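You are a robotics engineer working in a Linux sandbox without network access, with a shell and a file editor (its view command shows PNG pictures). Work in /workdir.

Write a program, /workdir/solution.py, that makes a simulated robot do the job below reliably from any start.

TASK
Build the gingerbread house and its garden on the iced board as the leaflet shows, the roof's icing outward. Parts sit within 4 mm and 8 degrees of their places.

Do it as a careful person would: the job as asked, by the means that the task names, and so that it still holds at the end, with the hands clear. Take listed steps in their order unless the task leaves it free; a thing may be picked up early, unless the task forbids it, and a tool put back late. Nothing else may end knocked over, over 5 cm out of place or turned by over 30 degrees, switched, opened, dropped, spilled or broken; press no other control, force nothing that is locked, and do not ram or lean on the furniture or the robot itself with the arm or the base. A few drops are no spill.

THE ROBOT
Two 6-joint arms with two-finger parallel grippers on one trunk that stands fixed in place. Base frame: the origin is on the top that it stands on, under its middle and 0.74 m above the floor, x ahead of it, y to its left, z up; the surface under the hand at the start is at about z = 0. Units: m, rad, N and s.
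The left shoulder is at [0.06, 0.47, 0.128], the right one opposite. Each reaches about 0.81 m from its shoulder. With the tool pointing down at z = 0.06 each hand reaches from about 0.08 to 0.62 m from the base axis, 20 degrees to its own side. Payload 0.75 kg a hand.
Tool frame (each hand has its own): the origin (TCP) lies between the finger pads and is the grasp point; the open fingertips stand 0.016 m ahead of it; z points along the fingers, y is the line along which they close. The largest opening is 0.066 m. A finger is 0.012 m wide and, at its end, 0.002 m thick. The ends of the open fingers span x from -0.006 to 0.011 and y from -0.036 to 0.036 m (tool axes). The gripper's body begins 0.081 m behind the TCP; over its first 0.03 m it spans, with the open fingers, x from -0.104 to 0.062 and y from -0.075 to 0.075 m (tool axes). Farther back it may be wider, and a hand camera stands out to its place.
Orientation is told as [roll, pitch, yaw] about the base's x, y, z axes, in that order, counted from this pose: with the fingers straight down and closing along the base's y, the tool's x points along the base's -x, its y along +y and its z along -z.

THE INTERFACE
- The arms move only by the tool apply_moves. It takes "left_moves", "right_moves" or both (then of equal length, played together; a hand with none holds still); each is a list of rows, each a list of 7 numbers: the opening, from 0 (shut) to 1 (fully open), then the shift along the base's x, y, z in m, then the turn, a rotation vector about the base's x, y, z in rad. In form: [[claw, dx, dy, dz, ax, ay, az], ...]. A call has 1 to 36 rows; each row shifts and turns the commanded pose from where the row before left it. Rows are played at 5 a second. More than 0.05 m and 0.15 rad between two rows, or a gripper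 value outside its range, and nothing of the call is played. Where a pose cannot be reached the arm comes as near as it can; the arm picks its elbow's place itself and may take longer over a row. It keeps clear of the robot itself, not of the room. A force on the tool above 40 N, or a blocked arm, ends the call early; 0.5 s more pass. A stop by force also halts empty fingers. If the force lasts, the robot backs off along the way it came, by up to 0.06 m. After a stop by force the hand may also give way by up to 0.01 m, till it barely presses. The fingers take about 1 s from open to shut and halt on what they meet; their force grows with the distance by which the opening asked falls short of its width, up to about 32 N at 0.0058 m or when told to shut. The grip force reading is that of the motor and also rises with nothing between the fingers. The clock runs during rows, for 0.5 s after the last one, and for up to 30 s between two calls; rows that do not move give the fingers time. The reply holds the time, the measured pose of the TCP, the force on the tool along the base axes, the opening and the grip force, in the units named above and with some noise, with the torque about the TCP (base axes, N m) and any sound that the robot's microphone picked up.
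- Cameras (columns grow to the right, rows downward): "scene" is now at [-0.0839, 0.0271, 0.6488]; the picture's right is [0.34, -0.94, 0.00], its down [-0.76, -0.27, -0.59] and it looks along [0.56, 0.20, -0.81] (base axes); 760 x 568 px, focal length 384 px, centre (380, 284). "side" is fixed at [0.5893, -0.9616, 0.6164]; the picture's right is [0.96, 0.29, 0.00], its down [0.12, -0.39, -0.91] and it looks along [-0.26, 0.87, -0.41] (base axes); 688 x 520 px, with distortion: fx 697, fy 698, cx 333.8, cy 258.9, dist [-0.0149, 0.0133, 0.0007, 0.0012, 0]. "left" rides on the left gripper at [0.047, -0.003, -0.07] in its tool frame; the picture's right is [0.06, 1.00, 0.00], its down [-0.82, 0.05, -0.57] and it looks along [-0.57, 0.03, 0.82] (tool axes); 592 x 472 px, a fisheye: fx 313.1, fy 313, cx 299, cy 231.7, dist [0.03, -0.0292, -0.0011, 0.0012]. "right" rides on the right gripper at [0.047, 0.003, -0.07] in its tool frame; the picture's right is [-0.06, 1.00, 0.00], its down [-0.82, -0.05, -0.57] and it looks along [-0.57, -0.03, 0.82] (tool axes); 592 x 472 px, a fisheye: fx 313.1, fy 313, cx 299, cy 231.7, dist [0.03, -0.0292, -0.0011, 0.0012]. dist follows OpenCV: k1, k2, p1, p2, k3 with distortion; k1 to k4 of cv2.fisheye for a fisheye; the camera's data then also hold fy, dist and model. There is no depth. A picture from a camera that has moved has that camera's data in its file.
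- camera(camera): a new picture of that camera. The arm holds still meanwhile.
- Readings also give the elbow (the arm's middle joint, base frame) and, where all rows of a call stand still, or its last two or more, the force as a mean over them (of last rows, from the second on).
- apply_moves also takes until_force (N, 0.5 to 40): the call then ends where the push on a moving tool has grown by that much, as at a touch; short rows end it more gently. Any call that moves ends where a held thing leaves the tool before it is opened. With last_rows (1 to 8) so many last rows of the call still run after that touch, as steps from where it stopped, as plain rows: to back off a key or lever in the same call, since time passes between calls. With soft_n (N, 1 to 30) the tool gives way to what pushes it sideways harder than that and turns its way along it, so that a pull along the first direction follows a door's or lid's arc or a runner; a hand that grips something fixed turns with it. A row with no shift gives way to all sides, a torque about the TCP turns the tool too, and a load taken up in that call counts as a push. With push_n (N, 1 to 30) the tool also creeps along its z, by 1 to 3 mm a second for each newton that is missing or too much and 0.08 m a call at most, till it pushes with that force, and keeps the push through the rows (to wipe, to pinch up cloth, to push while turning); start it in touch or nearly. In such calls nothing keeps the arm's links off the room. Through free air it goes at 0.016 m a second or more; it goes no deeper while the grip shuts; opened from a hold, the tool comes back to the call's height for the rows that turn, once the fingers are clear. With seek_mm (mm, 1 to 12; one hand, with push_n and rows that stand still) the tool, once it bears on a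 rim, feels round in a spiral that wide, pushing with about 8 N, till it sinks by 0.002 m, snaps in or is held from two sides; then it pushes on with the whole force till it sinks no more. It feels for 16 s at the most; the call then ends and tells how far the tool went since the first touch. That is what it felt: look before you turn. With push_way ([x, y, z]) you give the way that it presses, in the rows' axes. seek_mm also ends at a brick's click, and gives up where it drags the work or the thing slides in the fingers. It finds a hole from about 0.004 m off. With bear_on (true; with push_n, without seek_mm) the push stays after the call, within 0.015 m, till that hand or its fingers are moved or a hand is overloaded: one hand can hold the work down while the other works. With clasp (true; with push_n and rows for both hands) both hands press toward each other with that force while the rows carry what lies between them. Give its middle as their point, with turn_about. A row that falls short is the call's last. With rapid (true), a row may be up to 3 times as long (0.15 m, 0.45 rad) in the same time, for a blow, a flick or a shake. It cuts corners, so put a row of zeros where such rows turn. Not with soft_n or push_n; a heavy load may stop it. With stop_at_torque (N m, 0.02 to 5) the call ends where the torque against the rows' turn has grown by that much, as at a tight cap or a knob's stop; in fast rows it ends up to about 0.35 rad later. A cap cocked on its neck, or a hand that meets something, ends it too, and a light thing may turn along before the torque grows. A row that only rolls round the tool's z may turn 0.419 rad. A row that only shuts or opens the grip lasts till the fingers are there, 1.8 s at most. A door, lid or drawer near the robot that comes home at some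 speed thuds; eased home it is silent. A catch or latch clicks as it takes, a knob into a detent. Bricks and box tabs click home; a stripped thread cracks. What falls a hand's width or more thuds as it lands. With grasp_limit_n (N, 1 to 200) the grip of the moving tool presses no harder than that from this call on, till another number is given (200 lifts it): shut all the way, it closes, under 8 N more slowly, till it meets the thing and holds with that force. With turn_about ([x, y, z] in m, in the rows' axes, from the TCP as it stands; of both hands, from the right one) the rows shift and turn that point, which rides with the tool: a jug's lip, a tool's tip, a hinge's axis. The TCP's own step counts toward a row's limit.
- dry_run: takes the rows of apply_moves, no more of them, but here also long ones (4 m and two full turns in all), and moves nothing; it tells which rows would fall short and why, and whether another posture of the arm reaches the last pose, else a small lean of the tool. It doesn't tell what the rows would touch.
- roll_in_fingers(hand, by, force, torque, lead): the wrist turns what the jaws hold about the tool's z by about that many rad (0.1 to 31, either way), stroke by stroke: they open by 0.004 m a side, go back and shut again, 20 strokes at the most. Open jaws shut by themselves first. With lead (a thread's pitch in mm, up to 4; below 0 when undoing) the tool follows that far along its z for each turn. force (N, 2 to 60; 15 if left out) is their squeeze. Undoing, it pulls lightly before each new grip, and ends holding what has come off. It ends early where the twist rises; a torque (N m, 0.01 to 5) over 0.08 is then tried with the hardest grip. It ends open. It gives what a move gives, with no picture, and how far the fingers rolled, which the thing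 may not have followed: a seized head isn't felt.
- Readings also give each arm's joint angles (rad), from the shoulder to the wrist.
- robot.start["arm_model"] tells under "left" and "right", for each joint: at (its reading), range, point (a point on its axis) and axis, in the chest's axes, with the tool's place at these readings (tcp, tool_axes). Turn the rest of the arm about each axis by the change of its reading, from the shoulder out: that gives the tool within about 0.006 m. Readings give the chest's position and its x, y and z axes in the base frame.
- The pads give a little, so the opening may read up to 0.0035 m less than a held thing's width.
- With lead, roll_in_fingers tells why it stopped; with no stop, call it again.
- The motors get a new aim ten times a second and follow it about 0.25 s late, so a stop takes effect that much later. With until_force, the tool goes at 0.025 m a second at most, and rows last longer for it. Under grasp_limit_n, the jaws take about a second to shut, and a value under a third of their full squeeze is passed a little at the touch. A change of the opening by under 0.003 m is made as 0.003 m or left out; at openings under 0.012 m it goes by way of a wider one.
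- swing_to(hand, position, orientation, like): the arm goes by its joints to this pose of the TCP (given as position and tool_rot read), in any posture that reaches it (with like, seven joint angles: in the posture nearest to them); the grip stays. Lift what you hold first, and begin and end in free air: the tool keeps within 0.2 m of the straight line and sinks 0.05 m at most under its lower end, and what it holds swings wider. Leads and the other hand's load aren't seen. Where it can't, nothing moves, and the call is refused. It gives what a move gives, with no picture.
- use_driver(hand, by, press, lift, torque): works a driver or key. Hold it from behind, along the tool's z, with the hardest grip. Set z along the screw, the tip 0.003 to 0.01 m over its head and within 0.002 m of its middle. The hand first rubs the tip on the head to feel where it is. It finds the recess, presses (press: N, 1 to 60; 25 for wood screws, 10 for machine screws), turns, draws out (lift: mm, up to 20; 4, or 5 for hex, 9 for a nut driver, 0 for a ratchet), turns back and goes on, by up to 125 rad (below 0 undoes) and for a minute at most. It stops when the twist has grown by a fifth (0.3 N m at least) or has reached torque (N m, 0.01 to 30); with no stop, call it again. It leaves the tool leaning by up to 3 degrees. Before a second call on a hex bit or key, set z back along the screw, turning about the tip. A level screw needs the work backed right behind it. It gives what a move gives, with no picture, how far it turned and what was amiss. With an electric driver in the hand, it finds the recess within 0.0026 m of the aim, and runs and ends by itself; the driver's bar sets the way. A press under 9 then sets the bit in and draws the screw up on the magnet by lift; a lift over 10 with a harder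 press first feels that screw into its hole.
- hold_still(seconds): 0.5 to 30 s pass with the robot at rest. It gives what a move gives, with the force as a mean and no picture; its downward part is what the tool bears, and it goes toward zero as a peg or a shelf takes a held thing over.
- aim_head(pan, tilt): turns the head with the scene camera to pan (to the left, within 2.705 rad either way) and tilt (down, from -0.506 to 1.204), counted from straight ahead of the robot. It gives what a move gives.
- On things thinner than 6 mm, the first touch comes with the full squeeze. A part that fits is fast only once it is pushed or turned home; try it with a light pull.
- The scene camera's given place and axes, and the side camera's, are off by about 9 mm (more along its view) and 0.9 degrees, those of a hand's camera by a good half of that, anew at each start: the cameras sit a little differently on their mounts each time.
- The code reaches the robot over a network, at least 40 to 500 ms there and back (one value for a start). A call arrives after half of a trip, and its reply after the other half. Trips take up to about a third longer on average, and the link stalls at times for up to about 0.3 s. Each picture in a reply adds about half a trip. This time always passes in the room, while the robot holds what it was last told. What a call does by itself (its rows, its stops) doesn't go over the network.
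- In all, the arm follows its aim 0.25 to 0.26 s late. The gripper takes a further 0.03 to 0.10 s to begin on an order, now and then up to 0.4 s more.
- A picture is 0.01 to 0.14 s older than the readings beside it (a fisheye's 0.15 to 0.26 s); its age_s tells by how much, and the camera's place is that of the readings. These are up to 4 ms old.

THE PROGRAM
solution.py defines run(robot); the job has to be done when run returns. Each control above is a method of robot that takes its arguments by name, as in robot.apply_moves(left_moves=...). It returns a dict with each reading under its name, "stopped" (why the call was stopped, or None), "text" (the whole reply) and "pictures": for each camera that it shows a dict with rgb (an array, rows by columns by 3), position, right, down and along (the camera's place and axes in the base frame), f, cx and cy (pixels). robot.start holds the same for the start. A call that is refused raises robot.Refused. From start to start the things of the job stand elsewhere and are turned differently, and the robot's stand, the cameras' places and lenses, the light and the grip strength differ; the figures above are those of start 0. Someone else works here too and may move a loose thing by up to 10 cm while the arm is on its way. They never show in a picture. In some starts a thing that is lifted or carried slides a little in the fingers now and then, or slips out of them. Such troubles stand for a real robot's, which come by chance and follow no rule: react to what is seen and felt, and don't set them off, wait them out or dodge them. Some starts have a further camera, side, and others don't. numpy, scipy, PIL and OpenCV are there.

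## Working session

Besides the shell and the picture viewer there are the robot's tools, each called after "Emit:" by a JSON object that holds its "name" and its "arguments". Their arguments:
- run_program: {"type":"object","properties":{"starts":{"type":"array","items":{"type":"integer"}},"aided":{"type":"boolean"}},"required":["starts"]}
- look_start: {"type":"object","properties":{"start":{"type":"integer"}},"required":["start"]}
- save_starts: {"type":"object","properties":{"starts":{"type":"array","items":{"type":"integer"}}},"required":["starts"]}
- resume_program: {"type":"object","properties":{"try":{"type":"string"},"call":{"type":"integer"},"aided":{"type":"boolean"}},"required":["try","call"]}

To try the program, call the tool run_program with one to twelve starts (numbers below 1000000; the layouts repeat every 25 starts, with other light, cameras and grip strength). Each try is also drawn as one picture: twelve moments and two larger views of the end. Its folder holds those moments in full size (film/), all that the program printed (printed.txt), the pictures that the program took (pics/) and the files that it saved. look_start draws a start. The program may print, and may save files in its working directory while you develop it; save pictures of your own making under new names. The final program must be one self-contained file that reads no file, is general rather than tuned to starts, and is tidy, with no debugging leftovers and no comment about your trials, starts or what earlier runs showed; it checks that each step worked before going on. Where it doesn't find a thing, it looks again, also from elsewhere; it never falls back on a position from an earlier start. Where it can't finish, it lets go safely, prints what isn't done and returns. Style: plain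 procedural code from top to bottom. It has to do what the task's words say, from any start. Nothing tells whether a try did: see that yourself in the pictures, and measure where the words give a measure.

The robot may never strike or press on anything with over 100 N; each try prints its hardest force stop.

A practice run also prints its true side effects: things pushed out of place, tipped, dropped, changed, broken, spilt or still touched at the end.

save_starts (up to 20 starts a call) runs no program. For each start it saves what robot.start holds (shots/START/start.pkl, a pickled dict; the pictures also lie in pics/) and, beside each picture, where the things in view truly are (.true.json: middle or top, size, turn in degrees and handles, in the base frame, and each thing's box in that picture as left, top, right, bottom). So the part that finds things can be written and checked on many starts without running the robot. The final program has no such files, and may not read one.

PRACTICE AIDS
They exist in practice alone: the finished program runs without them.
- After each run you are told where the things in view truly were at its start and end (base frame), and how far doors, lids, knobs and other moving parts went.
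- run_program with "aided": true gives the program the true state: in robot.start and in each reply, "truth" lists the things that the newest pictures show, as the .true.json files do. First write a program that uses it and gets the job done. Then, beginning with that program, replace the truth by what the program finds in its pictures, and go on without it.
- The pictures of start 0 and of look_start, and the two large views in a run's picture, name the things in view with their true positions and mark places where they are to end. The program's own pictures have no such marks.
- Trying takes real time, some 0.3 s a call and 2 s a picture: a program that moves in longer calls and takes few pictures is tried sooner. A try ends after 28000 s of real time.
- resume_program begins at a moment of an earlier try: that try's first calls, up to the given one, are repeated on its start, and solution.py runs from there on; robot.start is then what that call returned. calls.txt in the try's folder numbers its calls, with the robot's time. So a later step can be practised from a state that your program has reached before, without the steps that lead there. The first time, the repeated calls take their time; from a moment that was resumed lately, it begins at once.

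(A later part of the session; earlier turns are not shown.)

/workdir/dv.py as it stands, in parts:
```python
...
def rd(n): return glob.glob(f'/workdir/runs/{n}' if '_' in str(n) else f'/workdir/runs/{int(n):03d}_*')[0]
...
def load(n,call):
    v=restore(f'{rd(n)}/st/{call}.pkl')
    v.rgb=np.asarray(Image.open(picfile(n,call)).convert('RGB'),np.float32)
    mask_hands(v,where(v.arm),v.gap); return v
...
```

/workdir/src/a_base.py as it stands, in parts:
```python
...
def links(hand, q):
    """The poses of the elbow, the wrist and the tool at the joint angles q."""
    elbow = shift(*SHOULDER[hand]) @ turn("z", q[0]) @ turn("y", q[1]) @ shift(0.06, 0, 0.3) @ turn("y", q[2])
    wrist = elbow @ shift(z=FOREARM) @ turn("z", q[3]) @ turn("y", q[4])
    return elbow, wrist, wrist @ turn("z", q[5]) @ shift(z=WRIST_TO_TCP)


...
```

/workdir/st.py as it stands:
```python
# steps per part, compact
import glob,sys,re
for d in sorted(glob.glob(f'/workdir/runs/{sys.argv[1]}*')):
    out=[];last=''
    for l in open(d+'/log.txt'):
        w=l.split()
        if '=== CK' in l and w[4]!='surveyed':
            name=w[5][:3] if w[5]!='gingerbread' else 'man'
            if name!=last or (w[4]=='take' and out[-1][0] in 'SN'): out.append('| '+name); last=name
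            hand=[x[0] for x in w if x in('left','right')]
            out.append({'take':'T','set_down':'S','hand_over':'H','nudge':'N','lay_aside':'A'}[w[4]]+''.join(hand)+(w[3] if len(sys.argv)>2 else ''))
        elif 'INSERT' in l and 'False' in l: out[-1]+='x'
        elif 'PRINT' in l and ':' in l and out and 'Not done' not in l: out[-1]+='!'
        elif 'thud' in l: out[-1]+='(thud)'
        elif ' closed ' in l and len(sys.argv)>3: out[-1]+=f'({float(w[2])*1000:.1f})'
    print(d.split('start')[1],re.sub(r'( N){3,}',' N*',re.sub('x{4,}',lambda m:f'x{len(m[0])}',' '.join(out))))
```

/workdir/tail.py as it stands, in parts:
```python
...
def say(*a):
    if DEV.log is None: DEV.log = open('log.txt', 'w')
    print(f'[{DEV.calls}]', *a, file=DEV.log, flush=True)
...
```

```bash
cd /workdir && cat src/b_shapes.py src/c_vision.py
```

```text
# ---------------------------------------------------------------- shapes
# A shape has a body (an outline in x and z, drawn out along y), points on its surface, and edges.
# Each row of edges holds a point, the normals of the two faces that meet there, and two colour cues, of which
# either may show.  A cue weighs the step in log red, green and blue from outside an edge to inside it.

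CUES = {"brown": (2.8, 0, -2.8), "wood": (5.0, 0, -5.0), "green": (-3.3, 3.3, 0), "red": (2.5, -2.5, 0),
        "yellow": (0, 2.5, -2.5), "dark": (-1.1, -1.1, -1.1), "white": (0, 3.0, 3.0),
        "striped": (0, -1.5, 4.5, 2.5, -2.5, 0)}
UP = np.array([0.0, 0.0, 1.0])


def spaced(a, b, step):
    """Points at the middles of equal pieces of the line from a to b."""
    a, b = np.array(a, float), np.array(b, float)
    count = max(1, int(round(norm(b - a) / step)))
    return a + (np.arange(count)[:, None] + 0.5) / count * (b - a)


def edge_rows(points_mm, face_a, face_b, cue):
    cues = np.resize(CUES[cue], (2, 3))
    return np.hstack(np.broadcast_arrays(np.asarray(points_mm) * MM, face_a, face_b, *cues))


def mark_rows(points_mm, outward, cue, facing=UP):
    """Edges of something flat that is drawn on a face."""
    return edge_rows(points_mm, facing + 0.001 * outward, 0.001 * outward - facing, cue)


def moved_edges(pose, edges):
    turned = edges[:, :9].reshape(-1, 3, 3) @ pose[:3, :3].T
    turned[:, 0] += pose[:3, 3]
    return np.c_[turned.reshape(-1, 9), edges[:, 9:]]


def oblong_mark(x, y, length, width, cue="dark", z=16):
    corners = np.array([(-length, -width), (length, -width), (length, width), (-length, width)]) / 2 + (x, y)
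    rows = []
    for a, b in zip(corners, np.roll(corners, -1, 0)):
        outward = unit(np.array([b[1] - a[1], a[0] - b[0], 0]))
        rows.append(mark_rows(spaced((*a, z), (*b, z), 4), outward, cue))
    return np.vstack(rows)


def round_mark(x, y, radius, z=16):
    angles = np.arange(8) * np.pi / 4
    outward = np.c_[np.cos(angles), np.sin(angles), 0 * angles]
    return mark_rows(outward * radius + (x, y, z), outward, "dark")


def mirrored(half):
    return np.array(half + [(-x, z) for x, z in half[::-1] if x], float)


def arc(x, z, radius, first, last, count):
    angles = np.linspace(first, last, count) * DEG
    return list(zip(x + radius * np.cos(angles), z + radius * np.sin(angles)))


def prism(half_outline, thickness, cue, step=2.5):
    """A plate from the right half of its outline, listed anticlockwise, in mm."""
    outline, y = mirrored(half_outline), thickness / 2
    corners = np.c_[outline[:, 0], 0 * outline[:, 0], outline[:, 1]]
    runs = unit(np.roll(corners, -1, 0) - corners)
    rims, across = np.cross(runs, (0, -1, 0)), np.array([0, 1.0, 0])
    edges, surface = [], []
    for k, (a, b) in enumerate(zip(corners, np.roll(corners, -1, 0))):
        for side in (across, -across):
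            edges.append(edge_rows(spaced(a, b, step) + side * y, side, rims[k], cue))
        if runs[k] @ rims[k - 1] < 0:
            edges.append(edge_rows(spaced(a - across * (y - 1), a + across * (y - 1), step * 0.6),
                                   rims[k - 1], rims[k], cue))
        for depth in np.linspace(-y, y, 2 + int(thickness / step / 1.4)):
            surface.append(np.vstack([a, spaced(a, b, 1.4 * step)]) + across * depth)
    low, high = outline.min(0), outline.max(0)
    surface += [[(x, -y, z), (x, y, z)] for x in np.arange(low[0], high[0], 1.4 * step)
                for z in np.arange(low[1], high[1], 1.4 * step)
                if cv2.pointPolygonTest(np.float32(outline), (x, z), True) > 1]
    return Record(outline=outline * MM, half=y * MM, cue=cue, round=False, height=high[1] * MM,
                  edges=np.vstack(edges), surface=np.vstack(surface) * MM)


def lathe(pieces):
    """A round thing about z from pieces, each a list of (radius, z) in mm with the cue of its outline, if any."""
    angles = np.arange(24) * np.pi / 12
    radial = np.c_[np.cos(angles), np.sin(angles), 0 * angles]
    between = unit(radial + np.roll(radial, 1, 0))
    edges, surface = [], []
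    for profile, cue in pieces:
        profile = np.array(profile, float)
        runs = unit(np.diff(profile, axis=0))
        facets = [between * run[1] - UP * run[0] for run in runs]
        for k, facet in enumerate(facets):
            for radius, z in spaced(profile[k], profile[k + 1], 2.5):
                surface.append(radial[::3] * radius + UP * z)
                if cue:
                    edges.append(edge_rows(radial * radius + UP * z, facet, np.roll(facet, -1, 0), cue))
            if k and cue:
                edges.append(edge_rows(between * profile[k, 0] + UP * profile[k, 1], facets[k - 1], facet, cue))
    outline = mirrored([corner for profile, _ in pieces for corner in profile]) * MM
    return Record(outline=outline, half=outline[:, 0].max(), cue=cue, round=True,
                  height=outline[:, 1].max(), edges=np.vstack(edges), surface=np.vstack(surface) * MM)


def slab(width, length, height, cue):
    return prism([(width / 2, 0), (width / 2, height)], length, cue, step=4)


HOLES = {"yellow": 122, "red": -115.4}


def board():
    """A red base under white icing, with the slots, the holes and the stones of the path."""
    shape = slab(280, 210, 16, "red")
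    shape.edges = np.vstack([shape.edges[shape.edges[:, 2] == 0], oblong_mark(0, 0, 280, 210, "white")]
                            + [oblong_mark(x, 32, 7.4, 126.4) for x in (-43, 43)]
                            + [oblong_mark(x, 20, 34.4, 7.4) for x in (-107, 107)]
                            + [oblong_mark(-58, -75, 38.4, 7.4), oblong_mark(58, -75, 67.4, 7.4)]
                            + [round_mark(x, -72, 2.7) for x in HOLES.values()]
                            + [round_mark(4 * (-1) ** k, -28 - 16 * k, 6) for k in range(5)])
    return shape


def notch(x, mouth, root):
    """A slot for a crossing plate, met from the left at the bottom or from the right at the top."""
    s = np.sign(root - mouth)
    side = [(-6.7, mouth), (-3.7, mouth + 3 * s), (-3.7, root)]
    return [(x + s * dx, z) for dx, z in side + [(-dx, z) for dx, z in side[::-1]]]


def gable(door):
    return prism(door + notch(43, 0, 37) + [(60, 0), (60, 50.5), (71, 66.6), (65.9, 71.7), (61, 66.8), (4.8, 123)], 6, "brown")


def lollipop(colour):
    collar = [(2, 8), (7.4, 8), (7.4, 11), (4, 14), (2, 14)]
    return lathe([([(0, 0), (2, 0), (2, 8)], None), (collar, colour), ([(2, 14), (2, 46)], None),
                  (arc(0, 57, 11, -80, 90, 13), colour)])


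WALL = prism([(62, 0), (62, 80)] + notch(43, 80, 43), 6, "brown")
DOOR_GABLE = gable(arc(0, 36.5, 14.5, 75, 0, 6) + [(14.5, 0)])
WINDOW_GABLE = gable([])
ROOF = prism([(62, 0), (62, 84)], 6, "brown")
LOWER_TREE = prism([(16, 0), (16, 16), (28, 16), (16, 36), (22.5, 36), (11.5, 58)] + notch(0, 58, 32.5)[:3], 6, "green")
POINTED_TREE = prism(notch(0, 0, 27)[3:] + [(16, 0), (16, 8), (28, 8), (16, 28), (22.5, 28), (10.5, 50), (15.2, 50),
                                            (0, 76)], 6, "green")
MAN = prism([(18, 0), (18, 8.5), (9.8, 27.5), (9.8, 36)] + arc(19.5, 41.2, 5.1, -90, 90, 7) + [(6, 46.6), (6, 50.5)]
            + arc(0, 59, 10.4, -40, 70, 7) + [(0, 69.5)], 6, "brown")
FENCE = prism([(32.5, 0), (32.5, 35), (26, 43), (19.5, 35), (13, 43), (6.5, 35), (0, 43)], 6, "brown")
STICK = lathe([([(0, 0), (6, 0), (6, 120), (0, 120)], "striped")])
LOLLIPOPS = {"yellow": lollipop("yellow"), "red": lollipop("red")}

BOARD = board()
RACK = slab(156, 240, 19.5, "wood")
TRAY = slab(165, 240, 20, "wood")


def leaflet():
    sheet, lean = prism([(210, 0), (210, 297)], 1, "white", step=6), turn("x", -30 * DEG)
    return Record(outline=None, cue="white", edges=moved_edges(lean, sheet.edges), surface=apply(lean, sheet.surface))


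LEAFLET = leaflet()


def box(x, y, z):
    return np.array(list(product(x, y, z))) * MM


def box_surface(x, y, z, step):
    ticks = [np.linspace(low, high, 2 + int((high - low) / step)) for low, high in (x, y, z)]
    return np.array([p for p in product(*ticks) if p[0] in x or p[1] in y or p[2] in z]) * MM


def tube(a, b, radius):
    angles = np.arange(20) * np.pi / 10
    ring = apply(from_axes((0.3, 0.9, 0.1), np.subtract(b, a), (0, 0, 0)), np.c_[np.cos(angles), np.sin(angles), 0 * angles])
    return (spaced(a, b, 0.012)[:, None] + radius * ring).reshape(-1, 3)


# The hand in the tool's frame, in mm: a finger's corners, its sharp edges, its cross-sections (z, x from, x to,
# y from, y to), and the boxes of the rail, the camera, the housing on the far side and the wrist.
FINGER = np.array([(-1.6, 0, 15.1), (9, 0, 15.1), (8.6, 2.4, 15), (-1.6, 2.4, 15), (-25, 6.5, -50), (-21, 26.5, -42),
                   (19.8, 26.5, -42), (21, 5.7, -42), (28, 7, -54), (28, 30, -54), (-25, 30, -54), (-25, 8, -68),
                   (20, 30, -68)]) * MM
FINGER_LINES = [((-2.3, 0.15, 12), (-24.3, 6.3, -48), (-1, 0, 0)), ((1, 0, 15.1), (7, 0, 15.1), (0, -0.5, 1)),
                ((9, 3.4, 11.8), (17.6, 21.7, -30.8), (1, 1, 0.3))]
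FINGER_SECTIONS = np.array([(-70, -27, 28, 8, 30), (-55, -27, 28, 7, 30), (-42, -22, 20, 5.7, 26.5), (15.1, -1.6, 9, 0, 2.4)])
HAND_BOXES = [((-22, 22), (-75, 75), (-110, -81)), ((22, 62), (-13, 13), (-100, -68)),
              ((-104, -60), (-30, 30), (-135, -95)), ((-60, -28), (-15, 15), (-150, -115)),
              ((-28, 28), (-30, 30), (-165, -110))]
PINCH_X = 3.7 * MM


def finger(points, gap, side):
    """Points of a finger, moved to their places at this gap."""
    return (points + (0, gap / 2, 0)) * (1, side, 1)


@cache
def hand_surface(gap_mm):
    """Points on the hand, each with the room that it needs around it."""
    points = []
    for z in (15.1, 12, 9, 5, 1, -4, -10, -16, -23, -32, -42, -55, -68):
        x0, x1, y0, y1 = (np.interp(z, FINGER_SECTIONS[:, 0], column) for column in FINGER_SECTIONS.T[1:])
        points.append(box(np.linspace(x0, x1, 3 + (z < 0)), np.linspace(y0, y1, 2 + (z < -20)), [z]))
    points = np.vstack([finger(np.vstack(points), gap_mm * MM, side) for side in (1, -1)]
                       + [box_surface(*sides, 16) for sides in HAND_BOXES])
    return points, np.interp(points[:, 2], (-0.08, -0.01), (0.007, 0))


# ---------------------------------------------------------------- fitting shapes to pictures

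RANDOM = np.random.default_rng(0)
CELL = 0.004
GAMMA = 2.2


def spread(shift_mm, turn_deg, about=(0, 0, 0)):
    """The covariance of a pose that may be shifted, and turned about a point, by so much."""
    sizes = np.r_[np.broadcast_to(shift_mm, 3) * MM, np.broadcast_to(turn_deg, 3) * DEG]
    return carried(shift(*about), np.diag(sizes ** 2))


def adjoint(pose):
    rotation = pose[:3, :3]
    return np.block([[rotation, np.cross(pose[:3, 3], rotation.T).T], [np.zeros((3, 3)), rotation]])


def carried(pose, covariance):
    """A covariance, told in the frame in which its own frame has this pose."""
    return adjoint(pose) @ covariance @ adjoint(pose).T


def cover(view, points, margin=4):
    """Mark what a convex body takes up in the picture as hidden."""
    points = np.vstack([(1 - t) * points[:, None] + t * points[None] for t in (0, 0.25, 0.5)]).reshape(-1, 3)
    points = apply(inv(view.pose), points)
    if (points[:, 2] > 0.005).any():
        hull = cv2.convexHull(np.int32(project(view, points[points[:, 2] > 0.005])))
        cv2.fillConvexPoly(view.hidden, hull, 1)
        cv2.polylines(view.hidden, [hull], True, 1, 2 * margin)


def hits(shape, pose, eye, points, beyond):
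    """Which rays from the eye pass through the body before they reach their points, or at all if beyond."""
    eye, points = apply(inv(pose), eye), apply(inv(pose), points)
    ray = points - eye + 1e-12
    enter, leave = np.sort([(y - eye[1]) / ray[:, 1] for y in (-shape.half, shape.half)], 0)
    enter, leave = np.maximum(enter, 0), np.minimum(leave, np.inf if beyond else 1)
    corner, run = shape.outline - eye[::2], np.roll(shape.outline, -1, 0) - shape.outline
    area = np.outer(ray[:, 0], run[:, 1]) - np.outer(ray[:, 2], run[:, 0]) + 1e-18
    reach = (corner[:, 0] * run[:, 1] - corner[:, 1] * run[:, 0]) / area
    part = (np.outer(ray[:, 2], corner[:, 0]) - np.outer(ray[:, 0], corner[:, 1])) / area
    crossing = (part >= 0) & (part < 1)
    before, within = (crossing & (reach < enter[:, None])).sum(1), (crossing & (reach < leave[:, None])).sum(1)
    return (enter < leave) & ((before % 2 == 1) | (within > before))


def contour(view, edges, pose, bodies):
    """The edges that show as outlines, with their pixels and with how these follow a small move of the pose.

    Each body that may hide them is (shape, pose, margin in pixels, whether it also blinds edges before it)."""
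    eye = view.pose[:3, 3]
    to_eye = unit(apply(inv(pose), eye) - edges[:, :3])
    a, b = (edges[:, 3:6] * to_eye).sum(1), (edges[:, 6:9] * to_eye).sum(1)
    index = np.flatnonzero(a * b < 0)
    outward = unit(edges[index, 3:6] * abs(b[index, None]) + edges[index, 6:9] * abs(a[index, None]))
    points, step = apply(pose, edges[index, :3]), outward @ pose[:3, :3].T
    spots = pixels(view, points)
    way = (pixels(view, points + 1e-5 * step) - spots) / 1e-5
    gain = norm(way, axis=1, keepdims=True) + 1e-9
    shown = in_frame(view, spots) & ((points - eye) @ view.pose[:3, 2] > 0.02) & (sample(view.hidden, spots, 0) == 0)
    for shape, place, margin, beyond in bodies:
        for offset in {0.3, margin, -margin} - {0}:
            probes = points + step / gain * offset
            shown[shown] = ~hits(shape, place, eye, probes[shown] + 0.004 * (eye - probes[shown]), beyond)
    slope = gain * np.c_[outward, np.cross(edges[index, :3], outward)]
    return Record(index=index[shown], spots=spots[shown], way=(way / gain)[shown], slope=slope[shown],
                  cues=edges[index[shown], 9:])


def responses(view, outline, reach):
    """Along each outline's normal, in half pixels: how well each place fits the cue, and its sharpness."""
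    steps = np.arange(-2 * reach - 8, 2 * reach + 9) / 2
    colours = sample(view.rgb, outline.spots[:, None] + steps[:, None] * outline.way[:, None])
    level = np.log(gaussian_filter1d(colours, 1.2, axis=1) + 12) @ outline.cues.reshape(-1, 2, 3).transpose(0, 2, 1)
    fitting = np.clip(level[:, 4:-12] - level[:, 12:-4], 0, 1).max(2)
    light = colours ** GAMMA / (colours.mean((1, 2), keepdims=True) + 1) ** (GAMMA - 1) / GAMMA
    sharpness = norm(gaussian_filter1d(light, 1.5, axis=1, order=1), axis=2)
    left, middle, right = sharpness[:, 7:-9], sharpness[:, 8:-8], sharpness[:, 9:-7]
    peak = (middle > left) & (middle >= right)
    offsets = steps[8:-8] + 0.25 * (left - right) / np.minimum(left - 2 * middle + right, -1e-6)
    return peak * fitting * np.clip(middle / 2.5, 0, 1), offsets


def doubts(slope, covariance):
    """By how many pixels each outline is uncertain."""
    return np.sqrt(((slope @ covariance) * slope).sum(1))


def best_guess(strength, slope, centre, covariance, reach):
    """The move that brings most outlines onto edges, found by drawing ever closer guesses.

    Outlines that alone tell about some direction count for more."""
    belief, best, scatter = inv(covariance), centre, covariance
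    worth = doubts(slope, inv(belief + slope.T @ slope)) ** 2 + 3 / len(slope)
    blurs = np.array([1.6, 2.5, 4, 7, 12, 20])
    tables = np.stack([np.minimum(gaussian_filter1d(strength, blur, axis=1, mode="constant") * blur * 2.5, 1)
                       for blur in blurs])
    rows = np.arange(len(slope))
    for _ in range(7):
        table = tables[np.minimum(np.searchsorted(blurs, 0.7 * doubts(slope, scatter)), 5), rows]
        guesses = best + RANDOM.standard_normal((600, 6)) @ np.linalg.cholesky(scatter).T
        columns = np.clip(np.rint(2 * (guesses @ slope.T + reach)), 0, 4 * reach).astype(int)
        score = 8 * table[rows, columns] @ worth - 0.5 * doubts(guesses - centre, belief) ** 2
        elite = guesses[np.argsort(-score)[:30]]
        best, scatter = elite[:8].mean(0), np.cov(elite.T) * 1.4 + 1e-6 * covariance
    return best


def fit(view, edges, prior, covariance, others=(), own=()):
    """Fit a pose to the picture, from a prior pose and its covariance.

    Gives the pose, the picture's information about it, how the picture pulls it from the prior, and the
    count and share of the outlines that were found."""
    pose, swell = prior, 0.0
    for stage, shrink in enumerate((1, 0.4, 0.15, 0, 0, 0)):
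        bodies = list(others) + [(shape, pose @ place, margin, beyond) for shape, place, margin, beyond in own]
        outline = contour(view, edges, pose, bodies)
        if len(outline.spots) < 6:
            return Record(count=0, share=0.0)
        reach = int(np.clip(3 * shrink * doubts(outline.slope, covariance).max(), 3, 60))
        strength, offsets = responses(view, outline, reach)
        back = to_vector(inv(pose) @ prior)
        if shrink:
            some = slice(None, None, 1 + len(strength) // 200)
            pose = pose @ from_vector(best_guess(strength[some], outline.slope[some], back * (stage == 0),
                                                 covariance * shrink ** 2, reach))
            continue
        rows, width = np.arange(len(strength)), 2.5 / (stage - 2)
        columns = np.argmax(strength * np.exp(-0.5 * (offsets / (width + 1)) ** 2), 1)
        strength, offsets = strength[rows, columns], offsets[rows, columns]
        strength *= strength > 0.3
        slope, move = np.c_[outline.slope, np.ones(len(rows))], np.r_[np.zeros(6), swell]
        belief = block_diag(inv(covariance), 1 / 0.25 ** 2)
        for _ in range(4):
            misfit = offsets - slope @ move
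            weights = strength / (1 + (misfit / (0.45 * width)) ** 2) ** 2 / (0.3 ** 2 * (1 + len(rows) / 60))
            normal = slope.T * weights @ slope
            move = np.linalg.solve(normal + belief, slope.T * weights @ offsets + belief @ np.r_[back, 0])
        pose, swell = pose @ from_vector(move[:6]), move[6]
    found = (strength > 0) & (abs(misfit) < 0.8)
    information = normal[:6, :6] - np.outer(normal[6, :6], normal[6, :6]) / (normal[6, 6] + belief[6, 6])
    return Record(pose=pose, information=information, pull=inv(covariance) @ to_vector(inv(prior) @ pose),
                  count=found.sum(), share=found.mean(), outline=outline, misfit=misfit, found=found, swell=swell)


def standing_scores(view, edges, around, span, headings):
    """How well a picture shows a thing that stands flat, for each heading and each cell within a span of a point."""
    inner, border = int(span / CELL), int(abs(edges[:, :2]).max() * 1.42 / CELL) + 2
    ticks = np.arange(-inner - border, inner + border + 1) * CELL
    grid = np.stack(np.meshgrid(around[0] + ticks, around[1] + ticks, [0.0], indexing="ij"), -1)[:, :, 0]
    logs = np.log(cv2.GaussianBlur(view.rgb, (0, 0), 1.2) + 12)

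    @cache
    def from_above(level):
        spots = np.float32(pixels(view, grid + UP * level * 0.005))
        shown = np.uint8(in_frame(view, spots) & (sample(view.hidden, spots, 0) == 0))
        return cv2.remap(logs, spots[..., 0], spots[..., 1], cv2.INTER_LINEAR), cv2.erode(shown, np.ones((3, 3)))

    @cache
    def evidence(level, cue, twelfth):
        picture, shown = from_above(level)
        along_x, along_y = np.gradient(picture @ np.float32(cue))
        fall = -2.5 * (along_x * np.cos(twelfth * np.pi / 6) + along_y * np.sin(twelfth * np.pi / 6))
        across = 2.5 * np.hypot(along_x, along_y)
        near = cv2.dilate(np.float32(np.clip(fall, 0, 1) * (fall > 0.85 * across) * shown), np.ones((3, 3)))
        return cv2.GaussianBlur(near, (0, 0), 0.8) - np.float32(0.25) * shown

    size = 2 * inner + 1
    scores = np.zeros((len(headings), size, size), np.float32)
    for score, angle in zip(scores, headings):
        turned = moved_edges(turn("z", angle), edges)
        to_eye = unit(view.pose[:3, 3] - turned[:, :3] - (*around[:2], 0))
        a, b = (turned[:, 3:6] * to_eye).sum(1), (turned[:, 6:9] * to_eye).sum(1)
        outward = turned[:, 3:6] * abs(b[:, None]) + turned[:, 6:9] * abs(a[:, None])
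        keys = np.rint(np.c_[turned[:, :2] / CELL + border, turned[:, 2] / 0.005,
                             np.arctan2(outward[:, 1], outward[:, 0]) * 6 / np.pi]).astype(int)
        index = np.flatnonzero(a * b < 0)
        for k in index[np.linspace(0, len(index) - 1, 220).astype(int)]:
            i, j, level, twelfth = keys[k]
            score += evidence(level, tuple(edges[k, 9:12]), twelfth % 12)[i:i + size, j:j + size]
    return scores


def search(views, edges, around, span, headings):
    """The likeliest places for a thing that stands flat within a span of a point, best first."""
    scores, best = sum(standing_scores(view, edges, around, span, headings) for view in views), []
    for k in np.argsort(-scores.max((1, 2))):
        cell = np.subtract(np.unravel_index(scores[k].argmax(), scores[k].shape), int(span / CELL))
        pose = shift(*(around[:2] + cell * CELL)) @ turn("z", headings[k])
        if all(max(np.divide(apart(pose, other), (0.015, 8 * DEG))) > 1 for other in best):
            best.append(pose)
    return best[:4]


def coloured(view, colour):
    """Where a picture shows a lollipop's colour."""
    red, green, blue = np.log(cv2.GaussianBlur(view.rgb, (0, 0), 0.8) + 12).transpose(2, 0, 1)
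    if colour == "red":
        return (red - green > 0.55) & (green - blue < 0.45 * (red - green) - 0.05) & (view.hidden == 0)
    return (green - blue > 0.7) & (red - green < 0.4 * (green - blue)) & (red > green - 0.05) & (view.hidden == 0)


def lying_lollipops(view, colour):
    """Poses of lollipops that would explain round spots of their colour."""
    mask = coloured(view, colour)
    count, labels, stats, centres = cv2.connectedComponentsWithStats(np.uint8(mask))
    poses = []
    for k in range(1, count):
        ray, (_, _, width, height, area) = rays(view, centres[k]), stats[k]
        if area < 25 or ray[2] > -0.3 or not 0.65 < width / height < 1.55 or area < 0.55 * width * height:
            continue
        distances = (np.array([0.011, 0.03]) - view.pose[2, 3]) / ray[2]
        wrong = abs(np.log(np.sqrt(area / np.pi) * distances / view.focal[0] / 0.011))
        if wrong.min() > 0.22:
            continue
        ball = view.pose[:3, 3] + ray * distances[np.argmin(wrong)]
        angles = np.arange(90) * 4 * DEG
        ways = np.c_[np.cos(angles), np.sin(angles), 0.09 + 0 * angles]
        collars = sample(cv2.GaussianBlur(np.float32(mask & (labels != k)), (0, 0), width / 6),
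                         pixels(view, ball - 0.0455 * ways))
        if collars.max() > 0.15:
            way = unit(ways[np.argmax(collars)])
            poses.append(from_axes(UP, way, ball - 0.057 * way))
    return poses
```

```bash
cd /workdir && cat lg; echo; cat dv.py; ls runs | tail -20; ls runs/019_start31; grep -n -i "reach" runs/019_start31/log.txt | head -10; grep -n -i "reach" runs/019_start43/log.txt | head; grep -n -i "reach" runs/019_start45/log.txt | head
```

```text
#!/bin/bash
# lg run from to
d=$(ls -d /workdir/runs/$1* | head -1)
awk -v a=$2 -v b=$3 '{n=substr($1,2,length($1)-2)+0} n>=a && n<=b' $d/log.txt | sed -E 's/ +/ /g; s/\[ /[/g; s/\. / /g; s/\.\]/]/g; s/-0 /0 /g' | cut -c1-${4:-150}

# load src + dev tail offline
import glob,pickle,json,sys,os
import numpy as np
RESUME=None
for _f in sorted(glob.glob('/workdir/src/*.py'))+['/workdir/tail.py']: exec(compile(open(_f).read(),_f,'exec'))
DEV.log=sys.stdout
from PIL import Image
def rd(n): return glob.glob(f'/workdir/runs/{n}' if '_' in str(n) else f'/workdir/runs/{int(n):03d}_*')[0]
def calls(n): return sorted(int(os.path.basename(f)[:-4]) for f in glob.glob(rd(n)+'/st/*.pkl'))
def picfile(n,call):
    f=f'{rd(n)}/st/{call}.png'
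    return f if os.path.exists(f) else [f for f in sorted(glob.glob(rd(n)+'/pics/*t.png')) if '/000_' not in f][calls(n).index(call)]
def load(n,call):
    v=restore(f'{rd(n)}/st/{call}.pkl')
    v.rgb=np.asarray(Image.open(picfile(n,call)).convert('RGB'),np.float32)
    mask_hands(v,where(v.arm),v.gap); return v
def bgr(v,g=0.8): return (255*(np.clip(v.rgb[:,:,::-1],0,255)/255.)**g).astype(np.uint8)
def tile(ims,cols,path='/workdir/v/a.png'):
    h=max(i.shape[0] for i in ims); w=max(i.shape[1] for i in ims)
    ims=[cv2.copyMakeBorder(i,0,h-i.shape[0],0,w-i.shape[1],cv2.BORDER_CONSTANT) for i in ims]
    while len(ims)%cols: ims.append(ims[0]*0)
    cv2.imwrite(path,np.vstack([np.hstack(ims[i:i+cols]) for i in range(0,len(ims),cols)]))
def draw(v,fits,k=2,crop=None):
    im=bgr(v); im[v.hidden>0]=im[v.hidden>0]//4*3+np.uint8([30,0,0]); im=cv2.resize(im,None,fx=k,fy=k,interpolation=cv2.INTER_CUBIC)
    for f in fits:
        if not hasattr(f,'outline'): continue
        for s,ok in zip(f.outline.spots,f.found): cv2.circle(im,tuple(np.int32((s+.5)*k*4-2)),4,(255,255,0) if ok else (255,0,255),-1,cv2.LINE_AA,2)
    if crop: im=im[int(crop[1]*k):int(crop[3]*k),int(crop[0]*k):int(crop[2]*k)]
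    cv2.putText(im,str(v.call),(5,22),0,0.7,(0,255,255),2)
    return im
class Fake:
    def __init__(s,n): s.start=pickle.load(open(f'/workdir/shots/{n}/start.pkl','rb'))
    def swing_to(s,**k): pass

def survey_views(n,last):
    vs=[load(n,c) for c in calls(n) if c<=last]
    restore(f'{rd(n)}/st/{vs[-1].call}.pkl')
    for v in vs: v.arm=world.arms[v.arm.name=='right']; recall(v)
    return vs
016_start28
016_start30
016_start31
016_start32
016_start33
016_start34
016_start35
016_start36
016_start42
016_start43
017_start32
018_start32
019_start29
019_start30
019_start31
019_start35
019_start37
019_start39
019_start43
019_start45
calls.txt
ck
film
film.png
log.txt
moves.pkl
pics
printed.txt
solution.py
st
truths.pkl
629:[412] REPLY None ["right hand out of reach, approached as far as the arm can: row 32 (row 32: the arm would meet the robot's body; short by 0.024 m and 0.07 rad)"]
630:[412] PRINT pointed tree half: the right arm was stopped: out of reach
633:[414] REPLY None ["right hand out of reach, approached as far as the arm can: row 1 (row 1: the arm would meet the robot's body; short by 0.017 m and 0.035 rad)"]
634:[414] PRINT pointed tree half: the right arm was stopped: out of reach
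637:[416] REPLY None ["right hand out of reach, approached as far as the arm can: row 1 (row 1: the arm would meet the robot's body; short by 0.019 m and 0.035 rad)"]
638:[416] PRINT pointed tree half: the right arm was stopped: out of reach
641:[418] REPLY None ["right hand out of reach, approached as far as the arm can: row 1 (row 1: the arm would meet the robot's body; short by 0.019 m and 0.035 rad)"]
642:[418] PRINT pointed tree half: the right arm was stopped: out of reach
645:[420] REPLY None ["right hand out of reach, approached as far as the arm can: row 1 (row 1: the arm would meet the robot's body; short by 0.008 m and 0.017 rad)"]
646:[420] PRINT pointed tree half: the right arm was stopped: out of reach
587:[375] REPLY None ["right hand out of reach, approached as far as the arm can: row 5 (row 5: the arm would meet the robot's body; short by 0.021 m and 0.052 rad)"]
588:[375] PRINT pointed tree half: the right arm was stopped: out of reach
591:[377] REPLY None ["right hand out of reach, approached as far as the arm can: row 2 (row 2: the arm would meet the robot's body; short by 0.026 m and 0.122 rad)"]
592:[377] PRINT pointed tree half: the right arm was stopped: out of reach
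729:[478] REPLY None ["right hand out of reach, approached as far as the arm can: row 35 (row 35: the arm would meet the robot's body; short by 0.025 m and 0.052 rad)"]
730:[478] PRINT pointed tree half: the right arm was stopped: out of reach
733:[483] REPLY None ["right hand out of reach, approached as far as the arm can: row 1 (row 1: the arm would meet the robot's body; short by 0.006 m and 0.087 rad)"]
734:[483] PRINT pointed tree half: the right arm was stopped: out of reach
883:[608] PRINT yellow lollipop: the left hand can't reach that far
938:[663] REPLY None ["right hand out of reach, approached as far as the arm can: row 15 (row 15: the arm would meet the robot's body; short by 0.028 m and 0.105 rad)"]
939:[663] PRINT red lollipop: the right arm was stopped: out of reach
941:[664] REPLY None ["right hand out of reach, approached as far as the arm can: row 1 (row 1: the arm would meet the robot's body; short by 0.026 m and 0.035 rad)"]
942:[664] PRINT red lollipop: the right arm was stopped: out of reach
944:[665] REPLY None ["right hand out of reach, approached as far as the arm can: row 1 (row 1: the arm would meet the robot's body; short by 0.024 m and 0.035 rad)"]
945:[665] PRINT red lollipop: the right arm was stopped: out of reach
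947:[666] REPLY None ["right hand out of reach, approached as far as the arm can: row 1 (row 1: the arm would meet the robot's body; short by 0.025 m and 0.035 rad)"]
948:[666] PRINT red lollipop: the right arm was stopped: out of reach
950:[667] REPLY None ["right hand out of reach, approached as far as the arm can: row 1 (row 1: the arm would meet the robot's body; short by 0.006 m and 0.017 rad)"]
```

```bash
cd /workdir && for r in runs/019_*; do echo $r; grep RESULT $r/log.txt | sed 's/RESULT//; s/array//g' | cut -c1-130; done | awk '{printf "%s\n",$0}' | grep -E "019|roof|stick"
```

```text
runs/019_start29
[229]  roof panel  [ 0.1  0.2 -0.2] 0.2 true (([ 0.5,  0.2, -0.6]), 45)
[261]  roof panel  [-0.2 -0.1 -0.2] 0.2 true (([ 0.1,  0.3, -0.6]), 45)
[293]  candy stick  [-0.2 -0.9 -1.4] 0.4 true (([ 0.3, -1.3, -1. ]), 7)
runs/019_start30
[210]  roof panel  [ 0.9 -0.2 -0.3] 0.3 true (([ 0.8, -0.3, -0.6]), 45)
[243]  roof panel  [ 0.6 -0.8  0.1] 0.1 true (([ 0.1, -0.5, -0.6]), 45)
[277]  candy stick  [ 0.6  0.9 -0.7] 0.1 true (([ 0.5,  0.1, -1. ]), 4)
runs/019_start31
[215]  roof panel  [ 0.7  1.4 -0.1] 0.4 true (([ 0.8,  1.4, -0.6]), 45)
[246]  roof panel  [ 1.  -1.1 -0.1] 0.6 true (([ 0. ,  0.6, -0.6]), 45)
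[282]  candy stick  [ 1.7 -0.1 -0.6] 0.7 true (([ 0.4, -0. , -1. ]), 8)
runs/019_start35
[209]  roof panel  [-0.1 -0.6  0.2] 0.5 true (([ 0.5, -0.1, -0.6]), 45)
[244]  roof panel  [-0.5 -0.1 -0.6] 0.4 true (([ 0.4,  0.4, -0.6]), 45)
[278]  candy stick  [-1.3 -0.2 -0.7] 0.4 true (([-0.1, -0.2, -1. ]), 0)
runs/019_start37
[220]  roof panel  [-0.5  0.8 -1.1] 0.7 true (([-0. , -0.1, -0.6]), 45)
[248]  roof panel  [-0.3  2.  -0.5] 0.2 true (([-0.5,  1.6, -0.6]), 45)
[278]  candy stick  [-0.8  0.3 -0.8] 0.3 true (([-0.2,  0.2, -1. ]), 9)
runs/019_start39
[230]  roof panel  [ 1.   1.2 -0.2] 0.3 true (([ 1.7,  1.3, -0.6]), 45)
[260]  roof panel  [ 1.   0.1 -0.4] 0.3 true (([ 1.8, -0.3, -0.6]), 45)
[297]  candy stick  [ 1.5  0.8 -0.8] 0.1 true (([ 2.2, -0.1, -1. ]), 12)
runs/019_start43
[219]  roof panel  [ 0.4  0.1 -1. ] 0.6 true (([ 1.6,  0.2, -0.6]), 45)
[252]  roof panel  [ 0.6 -0.  -0.5] 0.5 true (([ 1.1, -0.3, -0.6]), 45)
[283]  candy stick  [ 1.7 -0.3 -0.3] 0.1 true (([ 2.2, -0.8, -1. ]), 22)
runs/019_start45
[227]  roof panel  [-0.3  0.1  0.2] 0.2 true (([-0.6, -0.4,  0.4]), 45)
[259]  roof panel  [ 0.4 -0.2  0.2] 0.3 true (([-0.5,  0.2,  0.4]), 45)
[299]  candy stick  [ 1.  -1.5 -0.9] 0.2 true (([ 0.9, -2.4, -1. ]), 0)
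```

```bash
cd /workdir && cat > tb.py <<'EOF'
from dv import *
np.set_printoptions(precision=3)
for run,cs in (('019_start31',(411,412,414,416,418,420,422)),('019_start43',(374,375,377,379,478,483)),('019_start45',(662,663,664,665,666,667))):
    mv={m[0]:m for m in pickle.load(open(rd(run)+'/moves.pkl','rb'))} if os.path.exists(rd(run)+'/moves.pkl') else {}
    for c in cs:
        if c in mv:
            m=mv[c]; e,w,t=links(m[1],m[5]); 
            say(run,c,m[1],m[2],'aim',m[4],'read',m[5],'elbow',e[:3,3],'wrist',w[:3,3],'tcp',t[:3,3])
EOF
python3 tb.py; grep -h "would meet" runs/0*/log.txt | wc -l; grep -l "would meet" runs/0*/log.txt
```

```text
[0] 019_start31 412 right 36 aim [ 0.81   0.595  0.88   0.925  1.629 -0.823] read [2.047 0.26  0.815 0.452 1.629 0.364] elbow [-0.002 -0.35   0.403] wrist [-0.123 -0.115  0.545] tcp [-0.235 -0.089  0.382]
[0] 019_start31 414 right 36 aim [ 0.825  0.582  1.105  1.011  1.427 -1.592] read [2.047 0.258 0.817 0.452 1.63  0.366] elbow [-0.002 -0.35   0.403] wrist [-0.123 -0.116  0.545] tcp [-0.234 -0.089  0.382]
[0] 019_start31 416 right 36 aim [0.848 0.395 1.375 1.21  1.214 2.019] read [2.047 0.257 0.819 0.452 1.632 0.368] elbow [-0.002 -0.351  0.403] wrist [-0.123 -0.116  0.546] tcp [-0.234 -0.09   0.382]
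[0] 019_start31 418 right 36 aim [0.968 0.833 0.732 1.122 1.485 0.997] read [2.047 0.255 0.819 0.453 1.633 0.368] elbow [-0.001 -0.351  0.403] wrist [-0.122 -0.117  0.546] tcp [-0.234 -0.09   0.382]
[0] 019_start31 420 right 36 aim [0.955 0.541 1.329 1.308 1.172 1.663] read [2.047 0.254 0.82  0.453 1.633 0.368] elbow [-0.001 -0.351  0.403] wrist [-0.122 -0.117  0.546] tcp [-0.234 -0.091  0.383]
[0] 019_start31 422 left 10 aim [-0.051  0.511  1.438 -0.387  1.58  -0.634] read [-0.055  0.516  1.437 -0.382  1.58  -0.632] elbow [0.26  0.459 0.359] wrist [0.538 0.444 0.248] tcp [0.463 0.373 0.076]
[0] 019_start43 374 right 36 aim [ 2.186  0.937  0.617 -1.2    1.808  0.652] read [ 2.368  0.597  0.6   -1.296  2.135  0.729] elbow [-0.096 -0.318  0.342] wrist [-0.296 -0.122  0.452] tcp [-0.123 -0.064  0.37 ]
[0] 019_start43 375 right 11 aim [ 2.186  0.937  0.617 -1.2    1.808  0.652] read [ 2.293  0.731  0.607 -1.317  2.021  0.679] elbow [-0.102 -0.286  0.311] wrist [-0.295 -0.067  0.381] tcp [-0.115 -0.008  0.316]
[0] 019_start43 377 right 9 aim [ 2.187  0.89   0.708 -1.177  1.669  1.639] read [ 2.293  0.739  0.606 -1.316  2.015  0.675] elbow [-0.103 -0.285  0.309] wrist [-0.296 -0.066  0.377] tcp [-0.116 -0.005  0.313]
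[0] 019_start43 379 right 36 aim [0.77  0.404 1.485 1.367 1.202 1.922] read [ 1.07  -0.243  1.251 -0.138  1.482  2.137] elbow [ 0.053 -0.482  0.434] wrist [ 0.175 -0.26   0.594] tcp [ 0.257 -0.167  0.436]
[0] 019_start43 478 right 36 aim [ 2.178  0.641  1.229 -1.328  1.384  2.861] read [ 2.379  0.361  0.617 -1.358  1.578  2.24 ] elbow [-0.057 -0.358  0.388] wrist [-0.237 -0.186  0.555] tcp [-0.118 -0.029  0.519]
[0] 019_start43 483 right 11 aim [ 2.191  0.595  1.267 -1.271  1.379  2.543] read [ 2.379  0.364  0.612 -1.358  1.58   2.242] elbow [-0.058 -0.358  0.387] wrist [-0.237 -0.186  0.555] tcp [-0.118 -0.029  0.519]
[0] 019_start45 663 right 36 aim [ 0.891  0.83   0.916  0.185  0.809 -0.227] read [ 2.431  0.404  0.726 -1.238  1.606 -0.913] elbow [-0.071 -0.357  0.38 ] wrist [-0.277 -0.18   0.508] tcp [-0.17  -0.023  0.446]
[0] 019_start45 664 right 36 aim [ 1.034  0.958  0.64  -0.266  1.1    1.642] read [ 2.432  0.403  0.724 -1.239  1.606 -0.914] elbow [-0.071 -0.358  0.381] wrist [-0.277 -0.181  0.51 ] tcp [-0.17  -0.024  0.448]
[0] 019_start45 665 right 36 aim [0.921 0.799 0.86  0.078 0.981 0.729] read [ 2.433  0.401  0.723 -1.24   1.606 -0.913] elbow [-0.071 -0.358  0.381] wrist [-0.276 -0.182  0.51 ] tcp [-0.169 -0.024  0.449]
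[0] 019_start45 666 right 36 aim [ 1.026  0.76   1.013 -0.27   0.767 -0.805] read [ 2.433  0.397  0.727 -1.241  1.605 -0.911] elbow [-0.07  -0.358  0.381] wrist [-0.276 -0.182  0.511] tcp [-0.169 -0.025  0.45 ]
[0] 019_start45 667 right 36 aim [0.935 0.809 0.909 0.036 0.863 0.757] read [ 2.434  0.397  0.724 -1.241  1.606 -0.914] elbow [-0.07  -0.359  0.381] wrist [-0.275 -0.183  0.512] tcp [-0.169 -0.025  0.45 ]
36
runs/019_start31/log.txt
runs/019_start43/log.txt
runs/019_start45/log.txt
```

```bash
cd /workdir && ls runs/019_start31/film start0/pics; sed -n 405,425p runs/019_start31/calls.txt | cut -c1-200
```

```text
runs/019_start31/film:
00_0s.png
01_52s.png
02_89s.png
03_144s.png
04_197s.png
05_281s.png
06_351s.png
07_492s.png
08_619s.png
09_867s.png
10_1020s.png
11_1186s.png

start0/pics:
000_left.json
000_left.png
000_right.json
000_right.png
000_scene.json
000_scene.png
000_side.json
000_side.png
405 908.8 s apply_moves
406 912.0 s apply_moves
407 919.3 s apply_moves
408 921.0 s apply_moves
409 930.0 s apply_moves
410 933.3 s apply_moves
411 933.4 s camera
412 941.6 s apply_moves
413 943.1 s apply_moves
414 944.9 s apply_moves
415 946.4 s apply_moves
416 948.2 s apply_moves
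417 949.8 s apply_moves
418 951.6 s apply_moves
419 953.1 s apply_moves
420 955.0 s apply_moves
421 964.1 s apply_moves
422 966.7 s apply_moves
423 968.3 s apply_moves
424 970.1 s apply_moves
425 970.2 s camera
```

View /workdir/runs/019_start31/film/10_1020s.png

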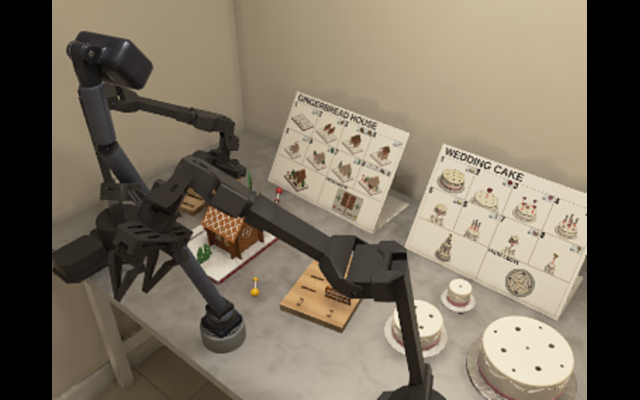

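```bash
cd /workdir && cat > tb2.py <<'EOF'
from dv import *
np.set_printoptions(precision=2)
R=[]
for d in sorted(glob.glob('runs/01[69]_*')):
    if not os.path.exists(d+'/moves.pkl'): continue
    for m in pickle.load(open(d+'/moves.pkl','rb')):
        e,w,t=links(m[1],m[5]); R.append((m[1]=='right',*m[5],*w[:3,3],*t[:3,3]))
R=np.array(R)
for h in (0,1):
    r=R[R[:,0]==h]
    say('hand',h,len(r))
    for k,n in enumerate('q0 q1 q2 q3 q4 q5 wx wy wz tx ty tz'.split()):
        say(n,np.quantile(r[:,k+1],[0,.002,.01,.05,.5,.95,.99,.998,1]))
EOF
python3 tb2.py
```

```text
[0] hand 0 9471
[0] q0 [-2.36 -2.06 -1.67 -1.47 -0.88 -0.1   0.09  0.16  0.28]
[0] q1 [-0.86 -0.71 -0.54 -0.35  0.1   0.73  0.83  0.91  0.95]
[0] q2 [0.53 0.62 0.78 0.97 1.78 2.53 2.56 2.63 2.71]
[0] q3 [-1.85 -1.62 -1.31 -0.91 -0.04  0.98  1.19  1.36  1.48]
[0] q4 [0.2  0.34 0.48 0.64 1.22 1.79 2.   2.1  2.15]
[0] q5 [-2.96 -2.83 -2.71 -2.59  0.26  2.52  2.66  2.76  2.97]
[0] wx [-0.2  -0.07  0.03  0.09  0.28  0.45  0.52  0.53  0.59]
[0] wy [-0.09 -0.08 -0.06 -0.02  0.21  0.44  0.49  0.52  0.53]
[0] wz [0.11 0.13 0.15 0.16 0.29 0.45 0.49 0.56 0.7 ]
[0] tx [-0.02  0.08  0.13  0.17  0.28  0.4   0.45  0.48  0.53]
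[0] ty [-0.2  -0.18 -0.15 -0.09  0.2   0.44  0.48  0.51  0.52]
[0] tz [0.02 0.02 0.04 0.05 0.1  0.28 0.34 0.4  0.62]
[0] hand 1 3158
[0] q0 [-0.25 -0.07  0.45  0.59  1.03  1.44  2.05  2.4   2.43]
[0] q1 [-0.87 -0.85 -0.66 -0.23  0.38  0.8   0.95  1.01  1.08]
[0] q2 [0.5  0.6  0.64 0.81 1.38 1.98 2.3  2.38 2.5 ]
[0] q3 [-1.53 -1.49 -1.25 -0.76  0.16  1.28  1.55  1.77  1.84]
[0] q4 [0.22 0.24 0.34 0.54 1.02 1.71 1.89 2.05 2.14]
[0] q5 [-2.95 -2.87 -2.69 -2.08  0.61  2.69  2.82  2.92  2.97]
[0] wx [-0.32 -0.28 -0.12  0.12  0.29  0.45  0.51  0.56  0.58]
[0] wy [-0.51 -0.48 -0.36 -0.3  -0.1   0.04  0.07  0.08  0.1 ]
[0] wz [0.13 0.15 0.16 0.19 0.31 0.48 0.55 0.61 0.66]
[0] tx [-0.3  -0.23 -0.17  0.14  0.29  0.4   0.48  0.5   0.51]
[0] ty [-0.39 -0.34 -0.31 -0.3   0.01  0.15  0.18  0.23  0.25]
[0] tz [0.01 0.02 0.02 0.05 0.18 0.32 0.39 0.52 0.6 ]
```

```bash
cd /workdir && python3 st.py 019 | cut -c1-400; cat tt.py | head -30; python3 tt.py 019_start35 foot1 250 700 2>&1 | tail -40 | cut -c1-200
```

```text
29 | sid Tl Sl | sid Tl Slx | doo Tl Sl | win Tl Sl | roo Tl Sl | roo Tl Sl | can Tl Sl | low Tl Sl | low Tl H H Sl | poi Tl Sl | poi Tr Sr | man Tl Sl | fen Tl Sl | yel Tl H Sr | red Tl Sl
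30 | sid Tl Sl | sid Tl Sl | doo Tl Sl | win Tl Sl | roo Tl Sl | roo Tl Sl | can Tl Sl | low Tl Slx | low Tr Sr | poi Tl Sl | poi Tr Srx | man Tl Sl | fen Tr Sr | yel Tr Sr | red Tr H Slx
31 | sid Tl Sl | sid Tl Sl | doo Tl Sl | win Tl Sl | roo Tl Sl | roo Tl Sl | can Tl Sl | low Tl Sl | low Tl Sl | poi Tl Sl | poi Tl Sl! Sl! Sl! Sl! Sl! A | man Tl Sl! Sl! Sl! Sl! Sl! A | fen Tr! Tr! Tr! Tr! Tr! | yel Tr! Tr! Tr! Tr! Tr! | red Tl H! H! H! H! H! A!(thud)
35 | sid Tl Sl! Sl | sid Tl Sl | doo Tl Sl | win Tl Sl | roo Tl Sl | roo Tl Sl | can Tl Sl | low Tl! Tl Sl | low Tl H H Sl | poi Tl! Tl Sl | poi Tr H Sl | man Tl Sl | fen Tl Sl | yel Tr H Sl | red Tl Sl
37 | sid Tl Sl | sid Tl Slx | doo Tl Sl | win Tl Sl | roo Tl Sl | roo Tl Sl | can Tl Sl | low Tl Sl | low Tl H H Sl | poi Tr Sr | poi Tr Sr | man Tr Srx | fen Tl! Tl H H Sl | yel Tl H Sr | red Tl H Srx
39 | sid Tl Slx | sid Tl Sl | doo Tl Sl | win Tl Sl | roo Tl Sl | roo Tl Sl | can Tl Sl | low Tl Sl | low Tr Sr | poi Tl Sl | poi Tr Srx | man Tl Sl | fen Tr Sr | yel Tr Sr | red Tl! Tr! Tl H H Sl
43 | sid Tl Sl | sid Tl Sl | doo Tl Sl | win Tl Sl | roo Tl Sl | roo Tl Sl | can Tl Sl | low Tl Sl | low Tl Sl | poi Tl Sl! Sl! Slx6! Sl! Slx6! A Tr Sr | man Tl Sl | fen Tl Slx | yel Tr Srx | red Tr H Sl
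45 | yel Tl A | sid Tl Sl | sid Tl Sl | doo Tl Sl | win Tl Sl | roo Tl Sl | roo Tl Sl | can Tl! Tl Sl | low Tl Sl | low Tl Sl | poi Tl! Tl! Tl Sl | poi Tr Sr | man Tl Slxxx | fen Tl Sl | yel Tl! Tr H Sl | red Tr! Tr! Tr! Tr! Tr!
# tt.py run name from to : true poses of things with that name over calls (changes only)
import pickle,sys,glob,numpy as np
T=pickle.load(open(glob.glob(f'/workdir/runs/{sys.argv[1]}*')[0]+'/truths.pkl','rb')); last=[]
for c in sorted(T):
    if int(sys.argv[3])<=c<=int(sys.argv[4]):
        for t in T[c]:
            if sys.argv[2] in t['name']:
                k=np.r_[np.array(t['centre'])*1000,t['yaw'],t['tilt']]
                if not any(abs(k-l).max()<=float((sys.argv+[1.5])[5]) for l in last): print(c,t['name'][-12:],k.astype(int)); last.append(k)
```

```bash
cd /workdir && grep -n -E "CK|PRINT|REPLY|INSERT|closed" runs/019_start35/log.txt | sed -E 's/ +/ /g' | awk -F'[][]' '$2>275 && $2<560' | cut -c1-170; cat runs/019_start35/printed.txt | tail -12
```

```text
460:[278] === CK 278 take lower tree half left grip [ 7.7 0. 34.1 -178.5 -0. 23.5] cost 1.0 t 1025
476:[291] PRINT lower tree half: the fingers didn't get around it
478:[292] === CK 292 take lower tree half left grip [ 7.7 0. 34.1 -178.5 -0. 23.5] cost 1.0 t 1053
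491:[303] closed 0.0043 33.1
492:[304] === CK 304 set_down lower tree half left q [-1.3 0.1 2.1 0.3 1. -1.8] t 1087
516:[324] INSERT lower tree half True [ 0.2 0. 0.5 0.1 -0.2 -0.1]
523:[328] === CK 328 take lower tree half left grip [ 6.9 0. 29.2 0. 135. 0. ] cost 1.8 t 1184
535:[338] closed 0.004 33.1
536:[339] === CK 339 hand_over lower tree half grip [-1.7 0. 6.8 0. 60. 0. ] t 1229
549:[354] closed 0.0027 32.4
552:[357] === CK 357 hand_over lower tree half grip [ 1. 0. 31.8 -178.5 -0. 23.5] t 1336
567:[374] closed 0.0022 32.7
570:[377] === CK 377 set_down lower tree half left q [-0.6 0.5 1.5 -0.2 1.3 2.4] t 1396
596:[399] INSERT lower tree half True [ 1.6 -2. 1.7 -0.3 -0.6 -0.4]
603:[403] === CK 403 take pointed tree half left grip [ 0. 0. 64. -177.3 -0. 31.3] cost 0.8 t 1504
619:[416] PRINT pointed tree half: the fingers didn't get around it
621:[417] === CK 417 take pointed tree half left grip [ 0. 0. 64. -177.3 -0. 31.3] cost 0.7 t 1544
635:[429] closed 0.0045 32.9
636:[430] === CK 430 set_down pointed tree half left q [-1.1 -0.2 2.3 -0.1 0.7 0.3] t 1575
659:[448] INSERT pointed tree half True [-1. -0.1 0.7 -0.1 0.5 0. ]
666:[452] === CK 452 take pointed tree half right grip [ -8.5 0. 38.1 166.3 0. 68.9] cost 1.3 t 1665
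679:[463] closed 0.0045 33.5
680:[464] === CK 464 hand_over pointed tree half grip [ 0. 0. 64. 173.9 0. 46.6] t 1696
692:[478] closed 0.0032 32.5
695:[481] === CK 481 set_down pointed tree half left q [-0.8 0.6 1.2 0.3 1.8 0.5] t 1745
718:[501] INSERT pointed tree half True [ 0.2 -0.2 -1.2 0.2 -0.6 -0.1]
725:[505] === CK 505 take gingerbread man left grip [ 1.5 0. 56.1 0. 165. 0. ] cost 0.5 t 1830
740:[519] closed 0.0045 33.3
741:[520] === CK 520 set_down gingerbread man left q [-1.2 0.3 1.7 0.3 1.1 -1.6] t 1881
766:[540] INSERT gingerbread man True [-0.1 -1. 0.3 -0.1 -0.4 -0.3]
773:[544] === CK 544 take fence left grip [-13.2 0. 31.9 0. 150. 0. ] cost 1.4 t 1987
786:[555] closed 0.0043 32.8
787:[556] === CK 556 set_down fence left q [-0.7 0.8 1.1 -0.4 1.6 2.3] t 2023
side wall: there is no free way for the left arm
lower tree half: the fingers didn't get around it
pointed tree half: the fingers didn't get around it
Not done: []
calls 667 real 2397 cpu 170 sim 1560.6
```

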